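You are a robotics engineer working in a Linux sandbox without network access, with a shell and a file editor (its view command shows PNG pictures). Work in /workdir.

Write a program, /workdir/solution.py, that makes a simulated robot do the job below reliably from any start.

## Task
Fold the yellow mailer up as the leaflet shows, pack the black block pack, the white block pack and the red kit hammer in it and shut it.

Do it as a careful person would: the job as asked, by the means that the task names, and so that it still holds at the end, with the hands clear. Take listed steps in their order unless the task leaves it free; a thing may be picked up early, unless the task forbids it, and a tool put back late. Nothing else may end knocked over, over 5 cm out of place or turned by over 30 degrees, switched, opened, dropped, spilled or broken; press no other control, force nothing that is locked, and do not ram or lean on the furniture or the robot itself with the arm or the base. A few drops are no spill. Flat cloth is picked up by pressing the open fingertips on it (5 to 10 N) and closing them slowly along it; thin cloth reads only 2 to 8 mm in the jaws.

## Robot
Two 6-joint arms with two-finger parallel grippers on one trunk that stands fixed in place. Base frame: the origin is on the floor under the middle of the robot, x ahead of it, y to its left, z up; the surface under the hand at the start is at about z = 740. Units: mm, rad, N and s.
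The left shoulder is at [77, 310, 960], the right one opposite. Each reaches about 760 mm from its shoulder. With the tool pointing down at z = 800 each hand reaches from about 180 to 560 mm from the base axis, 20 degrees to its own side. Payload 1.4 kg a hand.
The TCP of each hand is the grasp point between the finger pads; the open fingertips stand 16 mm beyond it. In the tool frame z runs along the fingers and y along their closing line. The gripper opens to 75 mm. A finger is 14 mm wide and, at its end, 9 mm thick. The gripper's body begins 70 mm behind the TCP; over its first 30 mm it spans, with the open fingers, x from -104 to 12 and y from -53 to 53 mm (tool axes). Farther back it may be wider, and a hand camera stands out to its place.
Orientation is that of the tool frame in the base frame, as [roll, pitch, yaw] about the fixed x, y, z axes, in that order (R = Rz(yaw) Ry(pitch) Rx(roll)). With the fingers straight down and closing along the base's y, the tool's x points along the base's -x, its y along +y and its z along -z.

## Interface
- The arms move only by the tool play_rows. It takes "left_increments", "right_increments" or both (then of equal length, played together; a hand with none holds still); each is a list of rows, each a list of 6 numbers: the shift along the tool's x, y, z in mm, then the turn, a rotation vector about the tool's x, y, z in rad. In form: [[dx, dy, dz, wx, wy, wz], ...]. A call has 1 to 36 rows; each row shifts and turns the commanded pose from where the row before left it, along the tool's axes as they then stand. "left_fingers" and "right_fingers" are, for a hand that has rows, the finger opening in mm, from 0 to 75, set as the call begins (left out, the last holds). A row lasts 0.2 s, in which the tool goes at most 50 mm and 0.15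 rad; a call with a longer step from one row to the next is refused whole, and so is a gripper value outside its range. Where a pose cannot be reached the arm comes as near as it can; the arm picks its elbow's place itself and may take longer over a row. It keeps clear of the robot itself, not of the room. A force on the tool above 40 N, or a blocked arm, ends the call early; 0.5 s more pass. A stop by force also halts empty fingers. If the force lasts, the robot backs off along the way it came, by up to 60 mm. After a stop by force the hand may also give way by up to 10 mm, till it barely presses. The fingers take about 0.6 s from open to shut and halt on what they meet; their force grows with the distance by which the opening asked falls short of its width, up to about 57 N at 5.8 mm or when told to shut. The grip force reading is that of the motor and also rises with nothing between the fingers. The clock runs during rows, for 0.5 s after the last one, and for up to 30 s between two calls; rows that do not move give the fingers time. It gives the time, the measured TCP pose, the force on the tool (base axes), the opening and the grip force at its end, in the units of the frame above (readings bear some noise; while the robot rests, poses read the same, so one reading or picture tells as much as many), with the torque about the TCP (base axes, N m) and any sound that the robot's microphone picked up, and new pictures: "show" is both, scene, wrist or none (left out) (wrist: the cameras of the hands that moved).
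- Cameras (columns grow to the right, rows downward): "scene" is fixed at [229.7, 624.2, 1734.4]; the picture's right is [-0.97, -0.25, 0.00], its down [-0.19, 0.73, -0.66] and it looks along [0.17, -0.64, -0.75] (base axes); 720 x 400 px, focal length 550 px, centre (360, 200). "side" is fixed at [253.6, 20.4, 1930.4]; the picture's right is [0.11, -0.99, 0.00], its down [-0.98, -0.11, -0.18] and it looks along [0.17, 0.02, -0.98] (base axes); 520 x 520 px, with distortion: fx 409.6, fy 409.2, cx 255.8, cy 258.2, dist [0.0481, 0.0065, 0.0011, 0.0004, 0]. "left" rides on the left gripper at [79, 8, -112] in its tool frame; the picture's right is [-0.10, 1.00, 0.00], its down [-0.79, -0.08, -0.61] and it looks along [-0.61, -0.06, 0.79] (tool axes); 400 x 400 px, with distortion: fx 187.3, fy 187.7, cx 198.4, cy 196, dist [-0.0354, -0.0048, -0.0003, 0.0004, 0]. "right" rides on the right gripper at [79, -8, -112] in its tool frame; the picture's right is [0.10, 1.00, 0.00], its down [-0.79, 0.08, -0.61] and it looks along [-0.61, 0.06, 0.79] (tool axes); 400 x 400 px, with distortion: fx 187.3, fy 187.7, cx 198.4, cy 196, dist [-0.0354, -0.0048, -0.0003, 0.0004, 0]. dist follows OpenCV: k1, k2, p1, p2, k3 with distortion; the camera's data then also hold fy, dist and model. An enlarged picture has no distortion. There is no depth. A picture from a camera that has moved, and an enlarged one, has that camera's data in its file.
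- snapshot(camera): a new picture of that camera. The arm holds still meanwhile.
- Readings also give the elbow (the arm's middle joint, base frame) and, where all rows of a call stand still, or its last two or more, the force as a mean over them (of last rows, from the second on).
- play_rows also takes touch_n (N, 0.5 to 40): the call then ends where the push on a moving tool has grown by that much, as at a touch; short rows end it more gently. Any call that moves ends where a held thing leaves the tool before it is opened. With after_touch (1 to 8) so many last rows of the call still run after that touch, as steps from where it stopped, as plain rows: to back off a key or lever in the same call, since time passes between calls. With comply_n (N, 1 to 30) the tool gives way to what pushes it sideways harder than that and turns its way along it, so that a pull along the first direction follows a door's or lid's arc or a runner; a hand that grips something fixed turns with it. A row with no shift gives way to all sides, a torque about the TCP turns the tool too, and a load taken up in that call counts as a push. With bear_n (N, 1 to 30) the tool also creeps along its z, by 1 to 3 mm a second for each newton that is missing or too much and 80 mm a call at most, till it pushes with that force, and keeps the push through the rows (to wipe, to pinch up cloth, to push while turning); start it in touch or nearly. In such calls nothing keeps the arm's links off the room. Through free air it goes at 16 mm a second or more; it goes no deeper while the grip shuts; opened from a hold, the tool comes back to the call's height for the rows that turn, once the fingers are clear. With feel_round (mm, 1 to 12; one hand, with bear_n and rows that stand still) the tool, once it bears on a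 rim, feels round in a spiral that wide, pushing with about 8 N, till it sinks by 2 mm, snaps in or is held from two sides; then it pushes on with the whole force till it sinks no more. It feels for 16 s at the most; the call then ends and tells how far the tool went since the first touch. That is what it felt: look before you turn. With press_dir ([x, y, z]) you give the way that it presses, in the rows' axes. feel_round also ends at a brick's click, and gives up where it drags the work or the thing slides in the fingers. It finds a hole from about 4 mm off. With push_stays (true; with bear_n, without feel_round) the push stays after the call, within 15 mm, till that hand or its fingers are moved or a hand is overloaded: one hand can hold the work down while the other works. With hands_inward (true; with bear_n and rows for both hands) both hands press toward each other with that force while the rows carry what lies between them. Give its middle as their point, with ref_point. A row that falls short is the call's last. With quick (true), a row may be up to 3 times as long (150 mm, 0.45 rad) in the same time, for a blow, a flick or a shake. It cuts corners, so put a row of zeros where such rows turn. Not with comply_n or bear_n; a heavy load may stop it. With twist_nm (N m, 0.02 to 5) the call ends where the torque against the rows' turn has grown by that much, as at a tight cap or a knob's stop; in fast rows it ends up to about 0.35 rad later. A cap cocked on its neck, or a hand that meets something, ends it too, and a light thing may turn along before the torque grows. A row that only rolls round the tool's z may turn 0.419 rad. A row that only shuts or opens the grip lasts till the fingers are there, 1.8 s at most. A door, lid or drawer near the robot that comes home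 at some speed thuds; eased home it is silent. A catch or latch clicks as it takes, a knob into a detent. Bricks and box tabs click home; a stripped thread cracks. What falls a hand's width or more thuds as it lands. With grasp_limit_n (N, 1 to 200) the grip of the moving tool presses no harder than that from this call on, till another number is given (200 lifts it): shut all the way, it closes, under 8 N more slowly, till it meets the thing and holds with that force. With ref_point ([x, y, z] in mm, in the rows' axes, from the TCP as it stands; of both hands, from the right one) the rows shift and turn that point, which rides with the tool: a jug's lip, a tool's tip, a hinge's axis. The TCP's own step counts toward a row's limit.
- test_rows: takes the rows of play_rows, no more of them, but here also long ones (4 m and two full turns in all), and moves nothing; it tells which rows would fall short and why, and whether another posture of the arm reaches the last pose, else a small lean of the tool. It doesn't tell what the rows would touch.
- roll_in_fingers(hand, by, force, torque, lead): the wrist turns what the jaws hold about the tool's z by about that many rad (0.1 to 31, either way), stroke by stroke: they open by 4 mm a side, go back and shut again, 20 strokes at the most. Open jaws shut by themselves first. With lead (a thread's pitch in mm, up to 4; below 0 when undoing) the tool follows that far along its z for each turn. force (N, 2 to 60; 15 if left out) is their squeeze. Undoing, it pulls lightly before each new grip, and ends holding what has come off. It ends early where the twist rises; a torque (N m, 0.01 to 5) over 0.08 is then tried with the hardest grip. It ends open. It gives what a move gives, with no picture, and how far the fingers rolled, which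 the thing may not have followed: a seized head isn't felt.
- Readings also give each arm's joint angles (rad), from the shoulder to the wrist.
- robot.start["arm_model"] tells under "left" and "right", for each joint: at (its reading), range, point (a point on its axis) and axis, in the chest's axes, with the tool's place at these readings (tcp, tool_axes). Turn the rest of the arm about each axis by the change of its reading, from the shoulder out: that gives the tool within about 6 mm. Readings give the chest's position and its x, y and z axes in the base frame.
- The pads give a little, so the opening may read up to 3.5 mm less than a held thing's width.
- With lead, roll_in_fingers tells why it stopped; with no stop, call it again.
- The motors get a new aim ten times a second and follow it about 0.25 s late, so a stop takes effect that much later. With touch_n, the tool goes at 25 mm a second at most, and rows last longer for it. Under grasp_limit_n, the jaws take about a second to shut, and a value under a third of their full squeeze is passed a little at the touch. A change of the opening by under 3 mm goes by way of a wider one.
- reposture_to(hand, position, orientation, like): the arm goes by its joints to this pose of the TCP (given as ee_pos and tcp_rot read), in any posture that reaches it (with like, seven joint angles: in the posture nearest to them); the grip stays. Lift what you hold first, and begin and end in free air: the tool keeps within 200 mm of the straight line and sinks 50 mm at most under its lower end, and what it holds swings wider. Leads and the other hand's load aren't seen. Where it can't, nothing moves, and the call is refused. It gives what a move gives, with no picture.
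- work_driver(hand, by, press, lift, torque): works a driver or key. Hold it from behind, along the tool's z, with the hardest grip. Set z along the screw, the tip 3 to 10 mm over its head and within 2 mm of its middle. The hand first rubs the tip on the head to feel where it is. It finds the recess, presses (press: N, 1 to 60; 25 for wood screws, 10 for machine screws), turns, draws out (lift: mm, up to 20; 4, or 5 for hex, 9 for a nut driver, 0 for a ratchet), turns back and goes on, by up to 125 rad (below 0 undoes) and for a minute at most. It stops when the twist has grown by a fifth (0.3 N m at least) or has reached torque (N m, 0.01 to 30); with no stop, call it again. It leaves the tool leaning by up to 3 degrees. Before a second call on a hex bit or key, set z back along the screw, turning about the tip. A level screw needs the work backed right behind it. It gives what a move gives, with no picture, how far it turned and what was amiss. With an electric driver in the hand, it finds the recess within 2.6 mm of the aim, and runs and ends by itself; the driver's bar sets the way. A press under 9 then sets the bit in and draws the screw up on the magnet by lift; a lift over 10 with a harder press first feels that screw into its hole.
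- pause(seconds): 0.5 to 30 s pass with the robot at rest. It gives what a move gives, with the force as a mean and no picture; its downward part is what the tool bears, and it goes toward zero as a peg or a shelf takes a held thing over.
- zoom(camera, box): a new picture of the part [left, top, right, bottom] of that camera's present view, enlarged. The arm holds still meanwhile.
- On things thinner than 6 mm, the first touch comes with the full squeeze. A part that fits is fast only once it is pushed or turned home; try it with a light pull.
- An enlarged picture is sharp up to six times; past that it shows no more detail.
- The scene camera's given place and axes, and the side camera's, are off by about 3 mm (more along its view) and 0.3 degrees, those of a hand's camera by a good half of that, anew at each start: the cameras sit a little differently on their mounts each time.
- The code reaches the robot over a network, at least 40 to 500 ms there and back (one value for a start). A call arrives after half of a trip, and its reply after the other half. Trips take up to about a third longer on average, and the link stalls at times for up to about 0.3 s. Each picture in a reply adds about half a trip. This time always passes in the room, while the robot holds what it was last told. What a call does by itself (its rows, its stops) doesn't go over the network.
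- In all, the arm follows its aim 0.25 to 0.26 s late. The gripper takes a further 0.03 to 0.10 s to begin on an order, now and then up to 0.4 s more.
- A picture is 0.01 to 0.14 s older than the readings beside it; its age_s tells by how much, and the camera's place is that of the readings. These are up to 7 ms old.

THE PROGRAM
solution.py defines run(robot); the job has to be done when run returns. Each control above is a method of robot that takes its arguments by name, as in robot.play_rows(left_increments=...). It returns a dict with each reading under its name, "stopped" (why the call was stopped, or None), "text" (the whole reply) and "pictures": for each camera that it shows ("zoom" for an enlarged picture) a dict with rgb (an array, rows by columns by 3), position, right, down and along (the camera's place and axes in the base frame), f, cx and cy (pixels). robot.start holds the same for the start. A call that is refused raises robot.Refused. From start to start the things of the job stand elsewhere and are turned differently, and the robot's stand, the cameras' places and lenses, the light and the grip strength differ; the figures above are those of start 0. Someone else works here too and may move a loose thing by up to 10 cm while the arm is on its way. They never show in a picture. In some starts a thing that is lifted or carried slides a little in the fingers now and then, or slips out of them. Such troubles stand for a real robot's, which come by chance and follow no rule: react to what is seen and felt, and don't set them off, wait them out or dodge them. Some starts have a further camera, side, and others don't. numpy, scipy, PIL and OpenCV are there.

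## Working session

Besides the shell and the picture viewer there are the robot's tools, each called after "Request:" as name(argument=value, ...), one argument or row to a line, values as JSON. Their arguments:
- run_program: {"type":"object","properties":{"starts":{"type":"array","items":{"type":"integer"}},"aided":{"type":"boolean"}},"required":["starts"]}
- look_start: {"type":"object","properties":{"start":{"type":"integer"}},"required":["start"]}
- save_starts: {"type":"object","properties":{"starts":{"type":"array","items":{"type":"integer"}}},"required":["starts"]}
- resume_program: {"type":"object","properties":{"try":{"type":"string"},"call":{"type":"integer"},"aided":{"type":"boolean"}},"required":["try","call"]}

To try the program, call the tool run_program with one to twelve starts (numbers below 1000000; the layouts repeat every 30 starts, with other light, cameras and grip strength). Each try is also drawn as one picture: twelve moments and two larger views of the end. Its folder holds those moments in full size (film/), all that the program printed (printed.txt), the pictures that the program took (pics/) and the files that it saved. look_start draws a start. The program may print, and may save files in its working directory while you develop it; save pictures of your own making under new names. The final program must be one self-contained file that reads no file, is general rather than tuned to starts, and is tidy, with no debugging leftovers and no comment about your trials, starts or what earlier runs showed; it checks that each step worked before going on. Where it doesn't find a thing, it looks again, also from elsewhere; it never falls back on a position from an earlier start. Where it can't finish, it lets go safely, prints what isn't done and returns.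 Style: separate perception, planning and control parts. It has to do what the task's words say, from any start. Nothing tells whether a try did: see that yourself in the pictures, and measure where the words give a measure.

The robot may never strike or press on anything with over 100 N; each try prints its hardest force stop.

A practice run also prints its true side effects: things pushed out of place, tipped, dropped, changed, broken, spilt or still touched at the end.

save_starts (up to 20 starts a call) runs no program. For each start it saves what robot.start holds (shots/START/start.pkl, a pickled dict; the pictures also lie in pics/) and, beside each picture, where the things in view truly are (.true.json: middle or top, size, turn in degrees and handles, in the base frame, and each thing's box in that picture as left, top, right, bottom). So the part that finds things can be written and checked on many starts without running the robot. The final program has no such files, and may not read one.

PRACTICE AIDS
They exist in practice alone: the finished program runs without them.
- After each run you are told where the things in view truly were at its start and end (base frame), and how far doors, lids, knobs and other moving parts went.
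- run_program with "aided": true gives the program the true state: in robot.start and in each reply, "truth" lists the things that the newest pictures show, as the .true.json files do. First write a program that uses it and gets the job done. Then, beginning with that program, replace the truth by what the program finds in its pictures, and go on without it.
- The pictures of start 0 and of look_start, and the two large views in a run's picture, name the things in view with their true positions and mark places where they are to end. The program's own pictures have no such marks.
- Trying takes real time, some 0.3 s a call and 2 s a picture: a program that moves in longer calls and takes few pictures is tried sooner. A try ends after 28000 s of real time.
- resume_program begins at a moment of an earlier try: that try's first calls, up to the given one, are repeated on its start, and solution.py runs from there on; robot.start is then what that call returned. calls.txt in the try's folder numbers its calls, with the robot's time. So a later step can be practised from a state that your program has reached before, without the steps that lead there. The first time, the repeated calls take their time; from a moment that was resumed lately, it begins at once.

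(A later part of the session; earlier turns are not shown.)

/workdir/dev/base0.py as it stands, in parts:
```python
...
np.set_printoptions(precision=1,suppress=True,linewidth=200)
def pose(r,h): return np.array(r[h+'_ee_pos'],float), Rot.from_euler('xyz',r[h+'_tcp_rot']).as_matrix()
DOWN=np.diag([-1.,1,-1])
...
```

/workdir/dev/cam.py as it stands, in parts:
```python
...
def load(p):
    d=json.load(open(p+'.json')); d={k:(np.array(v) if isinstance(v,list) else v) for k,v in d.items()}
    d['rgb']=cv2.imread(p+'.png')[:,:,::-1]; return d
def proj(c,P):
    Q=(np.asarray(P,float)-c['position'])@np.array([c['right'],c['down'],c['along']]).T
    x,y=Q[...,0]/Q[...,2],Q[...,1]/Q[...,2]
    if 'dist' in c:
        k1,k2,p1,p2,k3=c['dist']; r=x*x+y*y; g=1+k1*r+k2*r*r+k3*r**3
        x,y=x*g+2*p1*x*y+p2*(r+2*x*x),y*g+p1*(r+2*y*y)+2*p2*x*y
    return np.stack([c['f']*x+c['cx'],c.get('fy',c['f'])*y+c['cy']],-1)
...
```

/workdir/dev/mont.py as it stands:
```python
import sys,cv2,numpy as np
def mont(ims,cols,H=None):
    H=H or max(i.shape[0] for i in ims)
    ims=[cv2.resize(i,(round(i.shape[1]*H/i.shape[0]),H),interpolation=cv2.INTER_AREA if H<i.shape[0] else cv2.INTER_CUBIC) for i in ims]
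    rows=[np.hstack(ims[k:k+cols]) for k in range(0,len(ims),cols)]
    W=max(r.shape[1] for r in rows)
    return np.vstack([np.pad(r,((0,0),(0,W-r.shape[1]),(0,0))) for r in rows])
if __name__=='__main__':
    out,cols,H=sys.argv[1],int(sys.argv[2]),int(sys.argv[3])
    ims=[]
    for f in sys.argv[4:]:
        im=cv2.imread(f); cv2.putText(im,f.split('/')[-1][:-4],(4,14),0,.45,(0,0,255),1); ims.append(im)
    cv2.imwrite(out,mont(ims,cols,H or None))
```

Request:
run_program(
  starts=[0,6,10],
  aided=true,
)

```text
start 0: the program ran to its end; ended at 83 s after 58 calls; force stops 0; side effects: none; picture: runs/004_start0/film.png
truly, at the start (base frame, mm): yellow mailer middle [382.0, -214.0, 741.0], turned -98.0 degrees; black block pack middle [414.0, 159.0, 756.0], turned -121.0 degrees; yellow mailer inside top [386.0, -214.0, 743.0], turned -98.0 degrees; white block pack middle [490.0, 122.0, 756.0], turned -118.0 degrees; red kit hammer middle [605.0, 65.0, 756.0], turned -26.0 degrees; black two-by-six brick middle [374.0, 441.0, 746.0], turned -91.0 degrees; black two-by-six brick middle [324.0, 438.0, 746.0], turned 92.0 degrees; yellow two-by-two brick middle [423.0, 453.0, 746.0], turned 95.0 degrees; white base plate middle [380.0, 579.0, 742.0], turned -88.0 degrees; black two-by-four brick middle [426.0, 395.0, 746.0], turned 86.0 degrees; yellow mailer front wall middle [282.0, -200.0, 741.0], turned to 0.0 degrees (shut 90.0, open 0.0); black two-by-four brick middle [374.0, 364.0, 746.0], turned 88.0 degrees; black two-by-four brick middle [324.0, 362.0, 746.0], turned -90.0 degrees; yellow mailer left front ear middle [302.0, -66.0, 741.0], turned to -0.0 degrees (shut 90.0, open 0.0); yellow mailer left outer wall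 middle [403.0, -71.0, 741.0], turned to 0.0 degrees (shut 90.0, open 0.0); black two-by-four brick middle [420.0, 329.0, 746.0], turned -88.0 degrees
truly, at the end (base frame, mm): yellow mailer middle [382.0, -214.0, 741.0], turned -98.0 degrees; black block pack middle [414.0, 159.0, 756.0], turned -121.0 degrees; yellow mailer inside top [386.0, -214.0, 743.0], turned -98.0 degrees; white block pack middle [490.0, 122.0, 756.0], turned -118.0 degrees; red kit hammer middle [605.0, 65.0, 756.0], turned -26.0 degrees; yellow mailer front wall middle [282.0, -200.0, 741.0], turned to 0.0 degrees (shut 90.0, open 0.0); yellow mailer left outer wall middle [403.0, -71.0, 741.0], turned to 0.0 degrees (shut 90.0, open 0.0); yellow mailer left front ear middle [302.0, -66.0, 741.0], turned to -0.0 degrees (shut 90.0, open 0.0); yellow mailer back wall middle [484.0, -228.0, 741.0], turned to -0.0 degrees (shut 90.0, open 0.0); yellow mailer left wall top middle [408.0, -33.0, 741.0], turned to 0.0 degrees (shut 90.0, open 0.0); yellow mailer left back ear middle [501.0, -94.0, 741.0], turned to 0.0 degrees (shut 90.0, open 0.0); yellow mailer left inner wall middle [414.0, 5.0, 741.0], turned to 0.0 degrees (shut 90.0, open 0.0); yellow mailer right outer wall middle [362.0, -356.0, 741.0], turned to 0.0 degrees (shut 90.0, open 0.0); yellow mailer right front ear middle [264.0, -333.0, 741.0], turned to -0.0 degrees (shut 90.0, open 0.0); yellow mailer right back ear middle [463.0, -362.0, 741.0], turned to 0.0 degrees (shut 90.0, open 0.0); yellow mailer right wall top middle [357.0, -395.0, 741.0], turned to 0.0 degrees (shut 90.0, open 0.0)
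truly, parts that move: yellow mailer front wall turns from 90 (shut) to 0 (open) degrees: 0 at the start, 0 to 0 on the way, 0 at the end; yellow mailer left front ear turns from 90 (shut) to 0 (open) degrees: -0 at the start, -0 to -0 on the way, -0 at the end; yellow mailer left outer wall turns from 90 (shut) to 0 (open) degrees: 0 at the start, 0 to 0 on the way, 0 at the end; yellow mailer left back ear turns from 90 (shut) to 0 (open) degrees: 0 at the start, 0 to 0 on the way, 0 at the end; yellow mailer left wall top turns from 90 (shut) to 0 (open) degrees: 0 at the start, 0 to 0 on the way, 0 at the end; yellow mailer back wall turns from 90 (shut) to 0 (open) degrees: -0 at the start, -0 to -0 on the way, -0 at the end; yellow mailer left inner wall turns from 90 (shut) to 0 (open) degrees: 0 at the start, 0 to 0 on the way, 0 at the end; yellow mailer left lid wing turns from 90 (shut) to 0 (open) degrees: 0 at the start, 0 to 0 on the way, 0 at the end
2 -0.3  0.2] F [-4.8, 0.9, -0.1] w 75.1 None
right t 21.1 cmd [ 378.5 -267.3  859.4] err [-0.2  0.4  0.1] rot [ 0.3  0.1 -0. ] F [4.3, 1.2, 0.1] w 75.1 None
right t 24.1 cmd [ 465.4 -198.9  838.7] err [-0.5  0.4  1. ] rot [0.5 0.  0.2] F [-0.3, 0.4, 0.2] w 75.1 None
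right t 29.4 cmd [ 455.8 -154.5  883.2] err [-0.4  0.1 -0.6] rot [ 0.3 -0.1 -0.4] F [0.8, 0.0, 0.1] w 75.1 None
right t 33.9 cmd [ 419.2 -198.1  832.7] err [ 0.3 -0.3 -1.8] rot [-0.1  0.1  0.1] F [4.5, -1.2, -0.6] w 75.1 None
right t 36.2 cmd [ 416.4 -139.   833.6] err [-0.   0.7  1.5] rot [ 0.5 -0.  -0.4] F [-2.7, -1.1, 0.1] w 75.1 None
right t 38.0 cmd [ 381.1 -262.8  887.2] err [-0.8  1.7 -1.4] rot [-0.1  0.  -0.2] F [0.3, 0.3, -0.2] w 75.1 None
right t 41.5 cmd [ 200. -550. 1000.] err [ 0.4  1.3 -2.5] rot [ 0.2 -0.1  0.4] F [-1.5, 2.7, -2.5] w 75.1 None
left t 44.5 cmd [ 330.  150. 1000.] err [ 0.4 -1.  -0.5] rot [-0.2 -0.2  0.2] F [-2.9, 1.1, -0.7] w 75.0 None
left t 47.1 cmd [373.3 -92.5 885. ] err [-0.7  0.7  2. ] rot [-0.   0.  -0.2] F [-2.0, 4.1, -0.4] w 75.0 None
left t 50.7 cmd [ 385.2 -196.6  845.4] err [1.7 0.5 0.2] rot [-0.3  0.   0.6] F [-3.9, 5.5, -0.4] w 75.0 None
left t 52.3 cmd [ 394.5 -218.6  877.3] err [ 2.4  0.7 -5.4] rot [0.4 0.6 0.3] F [2.7, -4.3, -1.1] w 75.0 None
left t 53.5 cmd [ 381.8 -225.1  864.9] err [ 2.8 -0.8  3.6] rot [-0.4 -0.3 -0.4] F [-0.8, 2.5, 0.7] w 75.0 None
left t 58.9 cmd [ 456.8 -172.2  834.2] err [-1.3 -1.5  2.4] rot [-0.4 -0.6 -0.3] F [-2.6, 2.8, 0.4] w 75.0 None
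left t 63.7 cmd [458.9 -96.2 865.9] err [-0.3 -0.6  1.8] rot [ 0.  -0.3  0.2] F [-2.3, 1.5, 0.4] w 75.0 None
left t 65.5 cmd [ 394.  -134.9  858.8] err [ 1.5 -0.3 -1.4] rot [ 0.1  0.  -0.4] F [0.4, -0.9, -0.5] w 75.0 None
left t 66.7 cmd [ 433.5 -166.9  869.4] err [-2.2  1.   2.1] rot [ 0.1 -0.2  0.3] F [-5.0, 5.8, 0.0] w 75.0 None
left t 68.1 cmd [ 387.  -103.4  846.7] err [-1.  -1.4 -2.7] rot [ 0.1 -0.2 -0.3] F [-2.4, 2.0, -0.9] w 75.0 None
left t 69.8 cmd [ 388.6 -124.8  861. ] err [-1.  -0.7  1.2] rot [-0.2  0.3  0.3] F [-2.8, 2.5, 1.4] w 75.0 None
left t 74.2 cmd [ 396.2 -136.5  901.5] err [-1.3 -0.4 -3.7] rot [ 0.3  0.3 -0.2] F [4.9, -3.6, 0.6] w 75.0 None
left t 76.0 cmd [ 362.8 -196.4  903.6] err [-1.8  0.8  1.2] rot [-0.2 -0.  -0.3] F [2.3, -2.0, 1.0] w 75.0 None
left t 80.6 cmd [ 446.  -157.7  862.9] err [ 0.4 -0.6  0.4] rot [-0.2 -0.   0.5] F [0.8, -1.4, 0.8] w 75.0 None
left t 82.4 cmd [ 363.6 -167.   854.2] err [ 0.5  1.5 -4. ] rot [0.8 0.1 0.2] F [5.1, -4.7, -0.6] w 75.0 None

start 6: the program ran to its end; ended at 88 s after 58 calls; force stops 0; side effects: none; picture: runs/004_start6/film.png
truly, at the start (base frame, mm): yellow mailer middle [372.0, -120.0, 741.0], turned -99.0 degrees; black block pack middle [572.0, 366.0, 756.0], turned 179.0 degrees; yellow mailer inside top [376.0, -121.0, 743.0], turned -99.0 degrees; white block pack middle [577.0, 281.0, 756.0], turned -178.0 degrees; red kit hammer middle [586.0, 153.0, 756.0], turned -86.0 degrees; black two-by-four brick middle [370.0, 429.0, 746.0], turned -88.0 degrees; yellow mailer front wall middle [271.0, -104.0, 741.0], turned to 0.0 degrees (shut 90.0, open 0.0); black two-by-four brick middle [324.0, 464.0, 746.0], turned 88.0 degrees; yellow mailer left inner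 wall middle [407.0, 98.0, 741.0], turned to 0.0 degrees (shut 90.0, open 0.0); black two-by-four brick middle [274.0, 462.0, 746.0], turned -90.0 degrees; order board middle [580.0, 241.0, 744.0], turned -176.0 degrees; black two-by-four brick middle [376.0, 495.0, 746.0], turned 86.0 degrees; yellow mailer left front ear middle [294.0, 29.0, 741.0], turned to -0.0 degrees (shut 90.0, open 0.0); yellow mailer left wall top middle [401.0, 61.0, 741.0], turned to 0.0 degrees (shut 90.0, open 0.0); yellow mailer right front ear middle [251.0, -238.0, 741.0], turned to -0.0 degrees (shut 90.0, open 0.0); yellow mailer left outer wall middle [395.0, 22.0, 741.0], turned to 0.0 degrees (shut 90.0, open 0.0)
truly, at the end (base frame, mm): yellow mailer middle [372.0, -120.0, 741.0], turned -99.0 degrees; black block pack middle [572.0, 366.0, 756.0], turned 179.0 degrees; yellow mailer inside top [376.0, -121.0, 743.0], turned -99.0 degrees; white block pack middle [577.0, 281.0, 756.0], turned -178.0 degrees; red kit hammer middle [586.0, 153.0, 756.0], turned -86.0 degrees; yellow mailer front wall middle [271.0, -104.0, 741.0], turned to 0.0 degrees (shut 90.0, open 0.0); yellow mailer back wall middle [473.0, -136.0, 741.0], turned to -0.0 degrees (shut 90.0, open 0.0); yellow mailer left outer wall middle [395.0, 22.0, 741.0], turned to 0.0 degrees (shut 90.0, open 0.0); yellow mailer right outer wall middle [349.0, -262.0, 741.0], turned to 0.0 degrees (shut 90.0, open 0.0); yellow mailer left front ear middle [294.0, 29.0, 741.0], turned to -0.0 degrees (shut 90.0, open 0.0); yellow mailer left back ear middle [493.0, -3.0, 741.0], turned to 0.0 degrees (shut 90.0, open 0.0); yellow mailer right front ear middle [251.0, -238.0, 741.0], turned to -0.0 degrees (shut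 90.0, open 0.0); yellow mailer right back ear middle [450.0, -269.0, 741.0], turned to 0.0 degrees (shut 90.0, open 0.0); yellow mailer left wall top middle [401.0, 61.0, 741.0], turned to 0.0 degrees (shut 90.0, open 0.0); yellow mailer right wall top middle [343.0, -301.0, 741.0], turned to 0.0 degrees (shut 90.0, open 0.0); yellow mailer lid middle [572.0, -152.0, 741.0], turned to 0.0 degrees (shut 90.0, open 0.0)
truly, parts that move: yellow mailer front wall turns from 90 (shut) to 0 (open) degrees: 0 at the start, 0 to 0 on the way, 0 at the end; yellow mailer left inner wall turns from 90 (shut) to 0 (open) degrees: 0 at the start, 0 to 0 on the way, 0 at the end; yellow mailer left front ear turns from 90 (shut) to 0 (open) degrees: -0 at the start, -0 to -0 on the way, -0 at the end; yellow mailer left wall top turns from 90 (shut) to 0 (open) degrees: 0 at the start, 0 to 0 on the way, 0 at the end; yellow mailer right front ear turns from 90 (shut) to 0 (open) degrees: -0 at the start, -0 to -0 on the way, -0 at the end; yellow mailer left outer wall turns from 90 (shut) to 0 (open) degrees: 0 at the start, 0 to 0 on the way, 0 at the end; yellow mailer left back ear turns from 90 (shut) to 0 (open) degrees: 0 at the start, 0 to 0 on the way, 0 at the end; yellow mailer back wall turns from 90 (shut) to 0 (open) degrees: -0 at the start, -0 to -0 on the way, -0 at the end
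rr [ 0.4 -0.1 -2.5] rot [ 0.1  0.2 -0.2] F [2.2, 0.7, 0.9] w 75.0 None
right t 21.1 cmd [ 455.4 -104.9  838.7] err [-1.1 -1.7  0.9] rot [ 0.1  0.3 -0.3] F [1.2, 0.1, 0.4] w 75.0 None
right t 26.5 cmd [445.8 -60.5 883.2] err [ 1.2 -1.5 -0.4] rot [ 0.2 -0.1 -0.4] F [-3.0, -1.7, 0.0] w 75.0 None
right t 30.8 cmd [ 409.2 -104.1  832.7] err [-0.8 -0.4 -3.5] rot [-0.4 -0.   0.3] F [1.9, 0.6, 0.2] w 75.0 None
right t 33.0 cmd [406.4 -45.  833.6] err [-1.6 -0.9  0.5] rot [ 0.3  0.4 -0.4] F [-2.3, -1.5, 0.3] w 75.0 None
right t 34.7 cmd [ 371.1 -168.8  887.2] err [ 1.3 -0.4 -1.3] rot [-0.3 -0.1 -0.2] F [2.6, 0.7, -0.5] w 75.0 None
right t 37.6 cmd [ 357.1 -177.   898.5] err [-0.3 -0.7 -1. ] rot [-0.1  0.4 -0.5] F [-1.4, -1.4, -0.5] w 75.0 None
right t 43.0 cmd [ 200. -550. 1000.] err [-1.4  0.8 -1.1] rot [-0.3 -0.1  0.3] F [-1.0, 3.7, -2.2] w 75.0 None
left t 44.6 cmd [ 330.  150. 1000.] err [-0.6  0.7  3.2] rot [-0.4 -0.5  0.1] F [2.5, -1.7, 1.5] w 75.1 None
left t 48.0 cmd [ 375.2 -102.6  845.4] err [-0.7  3.5  0.8] rot [0.2 0.  0.2] F [-1.0, 2.5, 0.6] w 75.1 None
left t 52.8 cmd [ 358.9 -179.8  850.2] err [1.2 0.4 3.5] rot [-0.2 -0.3 -0. ] F [4.5, -5.2, 0.8] w 75.1 None
left t 57.1 cmd [ 369.7 -137.1  840.4] err [ 1.6  1.8 -2.7] rot [0.4 0.2 0.5] F [3.7, -3.5, -0.4] w 75.1 None
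left t 58.6 cmd [416.4 -62.4 846.6] err [ 2.3 -0.4  3. ] rot [-0.4 -0.4  0.2] F [3.3, -3.7, -0.5] w 75.1 None
left t 60.4 cmd [ 384.5 -124.6  877.3] err [-0.7  2.  -2.4] rot [0.5 0.5 0.1] F [0.2, 1.3, -1.0] w 75.1 None
left t 61.5 cmd [ 371.8 -131.1  864.9] err [-0.1  0.4  3.1] rot [-0.1 -0.1 -0.2] F [0.7, 0.3, -0.6] w 75.1 None
left t 67.0 cmd [446.8 -78.2 834.2] err [-0.1  0.5  2.7] rot [-0.3  0.  -0.5] F [-1.7, 0.9, 0.3] w 75.1 None
left t 71.6 cmd [448.9  -2.2 865.9] err [0.1 0.2 2.1] rot [-0.2 -0.1 -0. ] F [-2.0, 1.0, -0.5] w 75.1 None
left t 73.3 cmd [384.  -40.9 858.8] err [-0.3 -0.2 -0.7] rot [ 0.3  0.3 -0. ] F [-2.4, 2.6, -0.6] w 75.1 None
left t 75.7 cmd [ 378.2 -108.4  868.6] err [1.6 0.4 2.8] rot [-0.2 -0.   0.1] F [-3.0, 4.4, 0.3] w 75.1 None
left t 79.8 cmd [ 376.1 -118.4  874.9] err [-1.3  0.9 -4.4] rot [ 0.9  0.4 -0.6] F [1.0, -1.1, -0.5] w 75.1 None
left t 83.5 cmd [ 381.6 -110.3  869.6] err [ 1.   1.7 -2.5] rot [0.5 0.6 0.2] F [-0.4, -0.1, 0.4] w 75.1 None
left t 85.5 cmd [423.5 -72.9 869.4] err [ 0.  -0.4 -1.6] rot [ 0.6  0.6 -0.8] F [1.3, -1.6, 0.0] w 75.1 None
left t 87.6 cmd [ 367.6 -129.4  844.7] err [1.  0.6 2.3] rot [-0.3  0.  -0.1] F [-2.5, 4.0, 0.2] w 75.1 None

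start 10: the program ran to its end; ended at 76 s after 58 calls; force stops 0; side effects: none; picture: runs/004_start10/film.png
truly, at the start (base frame, mm): yellow mailer middle [441.0, -199.0, 741.0], turned -96.0 degrees; black block pack middle [379.0, 136.0, 756.0], turned -94.0 degrees; yellow mailer inside top [445.0, -199.0, 743.0], turned -96.0 degrees; white block pack middle [463.0, 138.0, 756.0], turned -90.0 degrees; red kit hammer middle [591.0, 141.0, 756.0], turned 1.0 degrees; black two-by-four brick middle [324.0, 412.0, 746.0], turned -90.0 degrees; black two-by-six brick middle [324.0, 488.0, 746.0], turned 92.0 degrees; black two-by-four brick middle [374.0, 414.0, 746.0], turned 88.0 degrees; black two-by-six brick middle [374.0, 491.0, 746.0], turned -91.0 degrees; yellow mailer front wall middle [340.0, -189.0, 741.0], turned to 0.0 degrees (shut 90.0, open 0.0); black two-by-four brick middle [426.0, 445.0, 746.0], turned 86.0 degrees; black two-by-four brick middle [420.0, 379.0, 746.0], turned -88.0 degrees; yellow two-by-two brick middle [423.0, 503.0, 746.0], turned 95.0 degrees; yellow mailer left front ear middle [354.0, -55.0, 741.0], turned to -0.0 degrees (shut 90.0, open 0.0); yellow mailer right front ear middle [327.0, -323.0, 741.0], turned to -0.0 degrees (shut 90.0, open 0.0); white base plate middle [380.0, 629.0, 742.0], turned -88.0 degrees
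truly, at the end (base frame, mm): yellow mailer middle [441.0, -199.0, 741.0], turned -96.0 degrees; black block pack middle [379.0, 136.0, 756.0], turned -94.0 degrees; yellow mailer inside top [445.0, -199.0, 743.0], turned -96.0 degrees; white block pack middle [463.0, 138.0, 756.0], turned -90.0 degrees; red kit hammer middle [591.0, 141.0, 756.0], turned 1.0 degrees; yellow mailer left outer wall middle [455.0, -56.0, 741.0], turned to 0.0 degrees (shut 90.0, open 0.0); yellow mailer left wall top middle [459.0, -17.0, 741.0], turned to 0.0 degrees (shut 90.0, open 0.0); yellow mailer left back ear middle [554.0, -74.0, 741.0], turned to 0.0 degrees (shut 90.0, open 0.0); yellow mailer left inner wall middle [462.0, 21.0, 741.0], turned to 0.0 degrees (shut 90.0, open 0.0); yellow mailer left front ear middle [354.0, -55.0, 741.0], turned to -0.0 degrees (shut 90.0, open 0.0); yellow mailer back wall middle [542.0, -209.0, 741.0], turned to -0.0 degrees (shut 90.0, open 0.0); yellow mailer front wall middle [340.0, -189.0, 741.0], turned to 0.0 degrees (shut 90.0, open 0.0); yellow mailer left lid wing middle [655.0, -96.0, 741.0], turned to 0.0 degrees (shut 90.0, open 0.0); order board middle [503.0, 139.0, 744.0], turned -89.0 degrees; yellow mailer lid middle [642.0, -219.0, 741.0], turned to 0.0 degrees (shut 90.0, open 0.0); yellow mailer right outer wall middle [427.0, -342.0, 741.0], turned to 0.0 degrees (shut 90.0, open 0.0)
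truly, parts that move: yellow mailer front wall turns from 90 (shut) to 0 (open) degrees: 0 at the start, 0 to 0 on the way, 0 at the end; yellow mailer left front ear turns from 90 (shut) to 0 (open) degrees: -0 at the start, -0 to -0 on the way, -0 at the end; yellow mailer right front ear turns from 90 (shut) to 0 (open) degrees: -0 at the start, -0 to -0 on the way, -0 at the end; yellow mailer left outer wall turns from 90 (shut) to 0 (open) degrees: 0 at the start, 0 to 0 on the way, 0 at the end; yellow mailer left back ear turns from 90 (shut) to 0 (open) degrees: 0 at the start, 0 to 0 on the way, 0 at the end; yellow mailer back wall turns from 90 (shut) to 0 (open) degrees: -0 at the start, -0 to -0 on the way, -0 at the end; yellow mailer left wall top turns from 90 (shut) to 0 (open) degrees: 0 at the start, 0 to 0 on the way, 0 at the end; yellow mailer left inner wall turns from 90 (shut) to 0 (open) degrees: 0 at the start, 0 to 0 on the way, 0 at the end
[ 0.5  0.4 -0.4] F [4.8, 2.2, -0.1] w 74.8 None
right t 21.2 cmd [ 524.4 -183.9  838.7] err [-0.5 -1.4  1.7] rot [ 0.  -0.   0.1] F [-1.7, -1.5, 0.0] w 74.8 None
right t 26.3 cmd [ 449.2 -208.7  854.2] err [-0.2  0.2 -1.8] rot [-0.2  0.2 -0.3] F [3.8, 2.5, -0.6] w 74.8 None
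right t 28.0 cmd [ 514.8 -139.5  883.2] err [ 0.  -2.9  2.5] rot [-0.1 -0.5  0.3] F [-5.3, -2.8, -0.4] w 74.8 None
right t 32.4 cmd [ 478.2 -183.1  832.7] err [-0.1  0.4 -2.8] rot [-0.5  0.1  0.2] F [-2.5, 0.4, -1.1] w 74.8 None
right t 34.7 cmd [ 475.4 -124.   833.6] err [1.3 0.  2. ] rot [-0.1 -0.2 -0.6] F [-3.2, -1.5, 0.1] w 74.8 None
right t 36.4 cmd [ 440.1 -247.8  887.2] err [ 0.4 -0.5 -6. ] rot [-0.6  0.3 -0.2] F [0.4, 0.0, -1.2] w 74.8 None
right t 39.9 cmd [ 200. -550. 1000.] err [-1.3  1.9 -0.8] rot [-0.4 -0.2 -0. ] F [-1.2, 2.2, -2.2] w 74.8 None
left t 42.7 cmd [ 330.  150. 1000.] err [ 1.1 -0.6  0.2] rot [-0.1 -0.   0.2] F [-3.1, 2.5, -1.3] w 75.1 None
left t 45.2 cmd [432.3 -77.5 885. ] err [0.7 3.5 1.8] rot [ 0.1  0.2 -0.1] F [-4.1, 4.0, -0.6] w 75.1 None
left t 49.3 cmd [ 453.5 -203.6  877.3] err [2.8 1.  3. ] rot [-0.2 -0.3  0.8] F [-2.3, 3.5, 0.4] w 75.1 None
left t 50.4 cmd [ 440.8 -210.1  864.9] err [2.  0.1 3.4] rot [-0.2 -0.2 -0. ] F [3.9, -4.3, -0.1] w 75.1 None
left t 52.5 cmd [ 453.  -119.9  858.8] err [-0.2 -1.1 -4. ] rot [ 0.4  0.3 -0.3] F [1.0, -1.6, -1.0] w 75.1 None
left t 53.6 cmd [ 492.5 -151.9  869.4] err [-0.3 -2.4  2.9] rot [-0.6 -0.4  0.2] F [-3.7, 4.1, -0.6] w 75.1 None
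left t 54.9 cmd [446.  -88.4 846.7] err [ 1.4 -1.2 -3.3] rot [ 0.1 -0.2 -0.1] F [2.2, -1.9, -0.5] w 75.1 None
left t 56.6 cmd [ 447.6 -109.8  861. ] err [2.  0.7 2.3] rot [-0.3  0.   0.3] F [-5.7, 5.5, -0.2] w 75.1 None
left t 60.7 cmd [ 455.2 -121.5  901.5] err [-0.2  0.2 -6.3] rot [ 0.6  0.6 -0.1] F [3.6, -2.1, -0.5] w 75.1 None
left t 65.2 cmd [ 505.  -142.7  862.9] err [ 2.8  0.5 -1.2] rot [-0.1  0.3  0.2] F [6.7, -7.7, -0.6] w 75.1 None
left t 66.9 cmd [ 422.6 -152.   854.2] err [ 1.5  1.5 -4.7] rot [ 0.8 -0.1  0.3] F [4.1, -4.4, -1.3] w 75.1 None
left t 68.2 cmd [456.1 -91.1 859. ] err [-1.8 -0.1 -2.5] rot [0.3 0.3 0.1] F [3.7, -2.6, -0.9] w 75.1 None
left t 70.5 cmd [ 471.4 -150.3  882.7] err [0.8 0.5 3.7] rot [-0.  -0.8  0. ] F [0.1, -0.3, -0.5] w 75.1 None
left t 73.0 cmd [ 488.2 -108.3  843.9] err [ 0.6 -1.7  2.8] rot [-0.  -0.3 -0.3] F [3.7, -2.8, -0.8] w 75.1 None
left t 75.7 cmd [470.4 -82.9 863.9] err [ 1.5 -0.1  2. ] rot [-0.2 -0.   0.5] F [-2.4, 1.2, -0.1] w 75.1 None
```

```bash
cd /workdir; cat > dev/geo.py <<'E'
import numpy as np, cv2
from scipy.spatial.transform import Rotation as Rot
from scipy.optimize import least_squares
from scipy.ndimage import map_coordinates
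np.set_printoptions(precision=2,suppress=True,linewidth=200)
DOWN=np.diag([-1.,1,-1])
def Rz(a): return Rot.from_euler('z',a,degrees=True).as_matrix()
def Ry(a): return Rot.from_euler('y',a,degrees=True).as_matrix()
def Rx(a): return Rot.from_euler('x',a,degrees=True).as_matrix()
def TT(R=np.eye(3),p=(0,0,0)):
    T=np.eye(4);T[:3,:3]=R;T[:3,3]=p;return T
def inv(T): return TT(T[:3,:3].T,-T[:3,:3].T@T[:3,3])
def ap(T,P): return np.asarray(P)@T[:3,:3].T+T[:3,3]
def about(p,a,ang):
    R=Rot.from_rotvec(np.array(a,float)*ang).as_matrix(); return TT(R,np.array(p)-R@p)
SIDE={'left':1,'right':-1}
JP=np.array([[60,0,-41],[80,0,0],[80,0,264],[325,0,324],[364.5,0,250],[325,0,214.7]],float)
JA=np.array([[0,0,1],[0,1,0],[0,1,0],[0,1,0],[1,0,0],[0,0,1]],float)
def joints(r,h):
    q=np.array(r[h+'_joint angles'])[[0,1,3,4,5,6]]-np.array([0,0,1,1,1,0])*np.pi/2; s=SIDE[h]
    return q*[-s,1,1,1,s,s]
def chain(h,q):
    T=TT(p=[0,300*SIDE[h],960]); out=[]
    for i in range(6): T=T@about(JP[i],JA[i],q[i]); out.append(T)
    return out
def fk(h,q): return chain(h,q)[-1]@TT(DOWN,[281,0,83.7])
def tool(r,h): return TT(Rot.from_euler('xyz',r[h+'_tcp_rot']).as_matrix(),r[h+'_ee_pos'])
def camT(c): 
    R=np.array([c['right'],c['down'],c['along']]).T; u,_,v=np.linalg.svd(R); return TT(u@v,c['position'])
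def pix(c,Q):
    x,y=Q[...,0]/Q[...,2],Q[...,1]/Q[...,2]
    if 'dist' in c:
        k1,k2,p1,p2,k3=c['dist']; r=np.minimum(x*x+y*y,3); g=1+k1*r+k2*r*r+k3*r**3
        x,y=x*g+2*p1*x*y+p2*(r+2*x*x),y*g+p1*(r+2*y*y)+2*p2*x*y
    return np.stack([c['f']*x+c['cx'],c.get('fy',c['f'])*y+c['cy']],-1)
HALF=[(-137.7,11),(-137.7,106),(-135.5,106),(-133,143),(-119.5,167.5),(-74,167.5),(-69.7,163.5),None,(-68.2,168),(-68.2,180.2),(-64,180.2),(-61,255.3),(-48,255.3),None,(-22,255.3),(22,255.3),None,(48,255.3),(61,255.3),(64,180.2),(68.2,180.2),(68.2,168),None,(69.7,163.5),(74,167.5),(119.5,167.5),(133,143),(135.3,110),None,(142,104),(144.5,113),(152.5,128),(171,145),(194.5,159),(239,159),(260,98),(267.3,98),None,(268,92.7),(310,92.7),(319,91),(326,86),(330.7,79),(332.5,70),(332.5,0)]
def outline(step=5):
    P=[];N=[]
    segs=[(a,b) for a,b in zip(HALF,HALF[1:]) if a and b]
    for s in (-1,1):
        o=[(21,99.7),(49,99.7),(49,104.3),(21,104.3)]
        q=[(s*u,v) for u,v in o][::s]
        segs+=[(q[0],q[1]),(q[2],q[3]),(q[1],q[2]),(q[3],q[0])]
    for a,b in segs:
        a=np.array(a,float);b=np.array(b,float);L=np.linalg.norm(b-a);n=max(1,int(L/step));d=(b-a)/L
        for t in (np.arange(n)+.5)/n:
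            for s in(1,-1):
                p=a+t*(b-a); P.append([p[0],s*p[1],2.8]); N.append([-d[1],s*d[0],0])
    return np.array(P),np.array(N)
def yellow(rgb):
    f=rgb.astype(np.float32); return (f[...,0]+f[...,1])/2-f[...,2]
def ymask(rgb):
    f=cv2.GaussianBlur(rgb.astype(np.float32),(0,0),.7); return (f[...,2]<.5*f[...,1])&(f[...,0]>60)&(f[...,1]>.62*f[...,0])&(f[...,1]<f[...,0])
def delta(x): return TT(Rot.from_rotvec(x[3:6]).as_matrix(),x[:3])
def edgefit(c,T,ranges=(25,14,8,4,3,2)):
    """T: mailer->camera"""
    P,N=outline(); Y=cv2.GaussianBlur(yellow(c['rgb']),(0,0),.7); H,W=Y.shape; Mk=ymask(c['rgb']).astype(np.float32); G=c['rgb'].astype(np.float32).max(2)
    for rg in ranges:
        Q=ap(T,P); uv=pix(c,Q); n=pix(c,ap(T,P+N*.5))-uv; t=pix(c,ap(T,P+np.cross(N,[0,0,1])*.5))-uv
        t/=np.linalg.norm(t,axis=1)[:,None]; m=np.stack([-t[:,1],t[:,0]],1); m*=np.sign((m*n).sum(1))[:,None]
        ok=(Q[:,2]>30)&(uv[:,0]>3)&(uv[:,0]<W-4)&(uv[:,1]>3)&(uv[:,1]<H-4)
        if 'self' in c: ok[ok]&=~c['self'][uv[ok,1].astype(int),uv[ok,0].astype(int)]
        s=np.arange(-rg,rg+.01,.25); S=uv[:,None]+s[None,:,None]*m[:,None]
        def at(I,o): return map_coordinates(I,[S[...,1]+o*m[:,None,1],S[...,0]+o*m[:,None,0]],order=1,mode='nearest')
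        g=(at(Y,-.75)-at(Y,.75))*at(Mk,-2)
        if 'self' in c: g*=1-at(c['self'].astype(np.float32),0)
        k=(g*np.exp(-.5*(s/rg)**2)).argmax(1); i=np.arange(len(k)); ok&=g[i,k]>14
        e=S[i,k]
        f=lambda x:((pix(c,ap(T@delta(x*[1,1,1,.01,.01,.01]),P[ok]))-e[ok])*m[ok]).sum(1)
        r=least_squares(f,np.zeros(6),loss='cauchy',f_scale=max(.3,rg/8)); T=T@delta(r.x*[1,1,1,.01,.01,.01])
    return T,r.fun,ok,uv
E
cat > dev/calib1.py <<'E'
import sys,pickle; sys.path.insert(0,'/workdir/dev')
from geo import *
from mont import mont
out={};ims=[]
for s in (0,6,10):
    t,log=pickle.load(open(f'runs/004_start{s}/log.pkl','rb'))
    Mw=TT(Rz(t['yaw']+90),[t['centre'][0],t['centre'][1],740]); out[s]=[]
    for h in('right','left'):
      L=[l for l in log if l[0]==h]
      mx=np.max([l[2]['rgb'].max(2) for l in L],0); sm=cv2.dilate((mx<110).astype(np.uint8),np.ones((9,9)))>0
      for _,r,c in L:
        c['self']=sm
        T0=inv(camT(c))@Mw; best=None
        P,N=outline(); Mk=cv2.GaussianBlur(ymask(c['rgb']).astype(np.float32),(0,0),2)
        for a in np.arange(-8,8.1,1):
          for b in np.arange(-8,8.1,1):
           for g in (-3,0,3):
            T=TT(Rx(a)@Ry(b)@Rz(g))@T0
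            i=pix(c,ap(T,P-N*5));o=pix(c,ap(T,P+N*5))
            sc=(map_coordinates(Mk,i.T[::-1],order=1,mode='nearest')-map_coordinates(Mk,o.T[::-1],order=1,mode='nearest')).sum()
            if best is None or sc>best[0]: best=(sc,T)
        T,res,ok,uv=edgefit(c,best[1],(12,8,6,4,3,2,2))
        X=inv(tool(r,h))@camT(c); true=Mw@inv(T)@inv(X); rd=tool(r,h)
        d=inv(rd)@true
        print(s,h,ok.sum(),'%.2f'%np.median(abs(res)),'world dp',true[:3,3]-rd[:3,3],'tool dp',d[:3,3],'rot',np.degrees(Rot.from_matrix(d[:3,:3]).as_rotvec()),'q',np.round(np.degrees(joints(r,h))), '%.1f'%np.linalg.norm(fk(h,joints(r,h))[:3,3]-rd[:3,3])) if s==0 else 0
        out[s].append((h,joints(r,h),rd,true,ok.sum(),np.median(abs(res)),X,r))
        im=c['rgb'][:,:,::-1].copy()
        for p,o in zip(uv,ok):
            if abs(p).max()<500: cv2.circle(im,tuple(np.round(p).astype(int)),0,(0,0,255) if o else (255,0,0))
        ims.append(im)
pickle.dump(out,open('dev/calib1.pkl','wb'))
cv2.imwrite('pics/m.png',mont(ims[::7],4))
E
python3 dev/calib1.py
```

```text
0 right 220 0.01 world dp [-0.81 -4.02  1.64] tool dp [ 0.65 -4.28 -0.87] rot [ 0.84  0.09 -4.75] q [ 32.  28.   8. -48. -23. -25.] 0.5
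0 right 200 0.01 world dp [-0.61  1.11  1.48] tool dp [-1.14  0.39 -1.53] rot [-0.4   0.44 -4.62] q [ 16.  13.  18. -36.  -2.  78.] 0.4
0 right 128 0.01 world dp [ 3.06 -0.17  1.38] tool dp [-0.37 -2.79 -1.84] rot [ 0.02  0.97 -4.42] q [ 21.  26.   7. -27.   9.  61.] 0.2
0 right 212 0.02 world dp [-1.52  0.13  0.78] tool dp [ 0.59  1.09 -1.18] rot [-0.3   0.36 -4.64] q [ 12.  19.   8. -44.  -1.  41.] 0.4
0 right 214 0.01 world dp [-3.55  0.88 -1.13] tool dp [ 3.47 -1.55 -0.46] rot [ 0.02  0.5  -4.31] q [-17.   8.  32. -64.  27. -24.] 0.0
0 right 163 0.01 world dp [ 1.39 -1.64  2.32] tool dp [-1.42 -1.98 -2.01] rot [ 0.28 -0.15 -4.34] q [  7.  56. -40.  -6. -13. -18.] 0.3
0 right 189 0.01 world dp [-1.55 -4.65 -1.05] tool dp [ 2.45 -4.19 -1.27] rot [ 0.66  0.43 -4.45] q [ 16.   6.  38. -73.  12.  -7.] 0.3
0 right 197 0.02 world dp [-1.76 -0.81  0.93] tool dp [ 1.44 -0.7  -1.43] rot [-0.07  0.43 -4.45] q [ -3.  31.   0. -43.  11.  -3.] 0.2
0 right 172 0.01 world dp [-0.61 -2.13  1.69] tool dp [ 1.15 -2.15 -1.36] rot [ 0.25  0.44 -4.47] q [ 13.  20.  20. -45. -12.   7.] 0.4
0 right 169 0.01 world dp [-3.83 -2.79  0.56] tool dp [-0.4  -4.59 -1.22] rot [ 0.56 -0.43 -4.76] q [ 16.  27.  14. -58. -17. -67.] 0.7
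0 right 174 0.01 world dp [-0.04 -0.52  0.73] tool dp [ 0.57  0.02 -0.69] rot [-0.41  0.81 -4.5 ] q [ 29.  33.  -4. -35.  -7.  70.] 0.4
0 right 179 0.01 world dp [-2.67 -0.75 -1.21] tool dp [ 2.25 -2.    0.31] rot [ 0.51  0.35 -4.36] q [  0.  32.  15. -56.  32. -21.] 0.3
0 right 165 0.02 world dp [-0.77 -4.12  1.  ] tool dp [ 1.77 -3.76 -1.13] rot [ 0.74  0.46 -4.58] q [ 27.  29.  11. -55.  -8.  -7.] 0.2
0 right 257 0.00 world dp [-1.14 -1.3   0.46] tool dp [ 1.39 -0.47 -1.02] rot [-0.01  0.51 -4.4 ] q [  1.  14.  20. -44.  18.  25.] 0.4
0 left 284 0.01 world dp [-2.45 -1.62  0.87] tool dp [ 0.75 -2.81 -0.96] rot [ 0.58 -1.54  1.89] q [-50.  33.  -3. -62.   1.  19.] 0.4
0 left 160 0.00 world dp [-0.26 -3.33 -0.02] tool dp [-2.48  1.36  1.76] rot [-1.19 -0.34  2.12] q [-57.  56. -33. -53. -13. -65.] 0.6
0 left 139 0.01 world dp [-2.19 -5.27  0.28] tool dp [-4.46  2.4   2.64] rot [-0.88  0.08  2.17] q [-58.  51. -23. -66. -10. -85.] 0.6
0 left 133 0.01 world dp [-2.47 -5.04  0.23] tool dp [-5.04  1.28  2.11] rot [-0.95 -0.27  2.16] q [-61.  52. -26. -65.  -3. -73.] 0.4
0 left 166 0.01 world dp [-6.34 -3.14 -0.25] tool dp [ 6.51 -0.25 -2.76] rot [ 1.42 -0.14  1.81] q [-51.  57. -29. -62.  18.  75.] 0.4
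0 left 220 0.00 world dp [-0.98 -2.16  2.13] tool dp [-3.16  0.27 -0.27] rot [-1.38 -0.67  2.49] q [-41.  47. -20. -57. -28. -64.] 0.5
0 left 216 0.00 world dp [-3.05 -2.74  0.85] tool dp [-3.02 -2.85 -0.5 ] rot [-0.71 -1.27  1.91] q [-56.  40.  -4. -76.   3. -33.] 0.5
0 left 177 0.01 world dp [-3.26 -2.61  1.59] tool dp [-3.4  -2.8  -0.74] rot [-0.75 -1.26  2.25] q [-53.  46. -16. -75.  -4. -35.] 1.0
0 left 252 0.01 world dp [-2.91 -3.54  0.59] tool dp [-2.87 -3.52  0.85] rot [-0.68 -1.37  2.4 ] q [-50.  41.  -6. -66. -12. -27.] 0.5
0 left 205 0.01 world dp [-1.37 -3.69 -0.13] tool dp [-3.6  -0.56  1.5 ] rot [-1.2  -0.96  1.85] q [-53.  46. -22. -50.  -8. -50.] 0.6
0 left 218 0.00 world dp [-4.54 -1.16  0.15] tool dp [ 4.63 -0.63  0.42] rot [ 0.99 -0.67  2.77] q [-41.  45. -16. -61. -28.  55.] 0.6
0 left 227 0.01 world dp [-5.24 -3.32 -1.61] tool dp [ 6.22 -1.56  0.09] rot [ 1.25 -0.43  1.76] q [-58.  47. -28. -50.  12.  69.] 0.6
0 left 165 0.01 world dp [-4.16 -3.92  0.67] tool dp [-5.39 -2.01  0.2 ] rot [-1.26 -0.71  2.11] q [-52.  50. -22. -66.  -4. -61.] 0.7
0 left 168 0.01 world dp [-1.55 -2.83 -0.29] tool dp [-2.07 -1.43  2.05] rot [-0.91 -0.76  2.43] q [-53.  42.  -4. -79. -20. -36.] 0.6
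```

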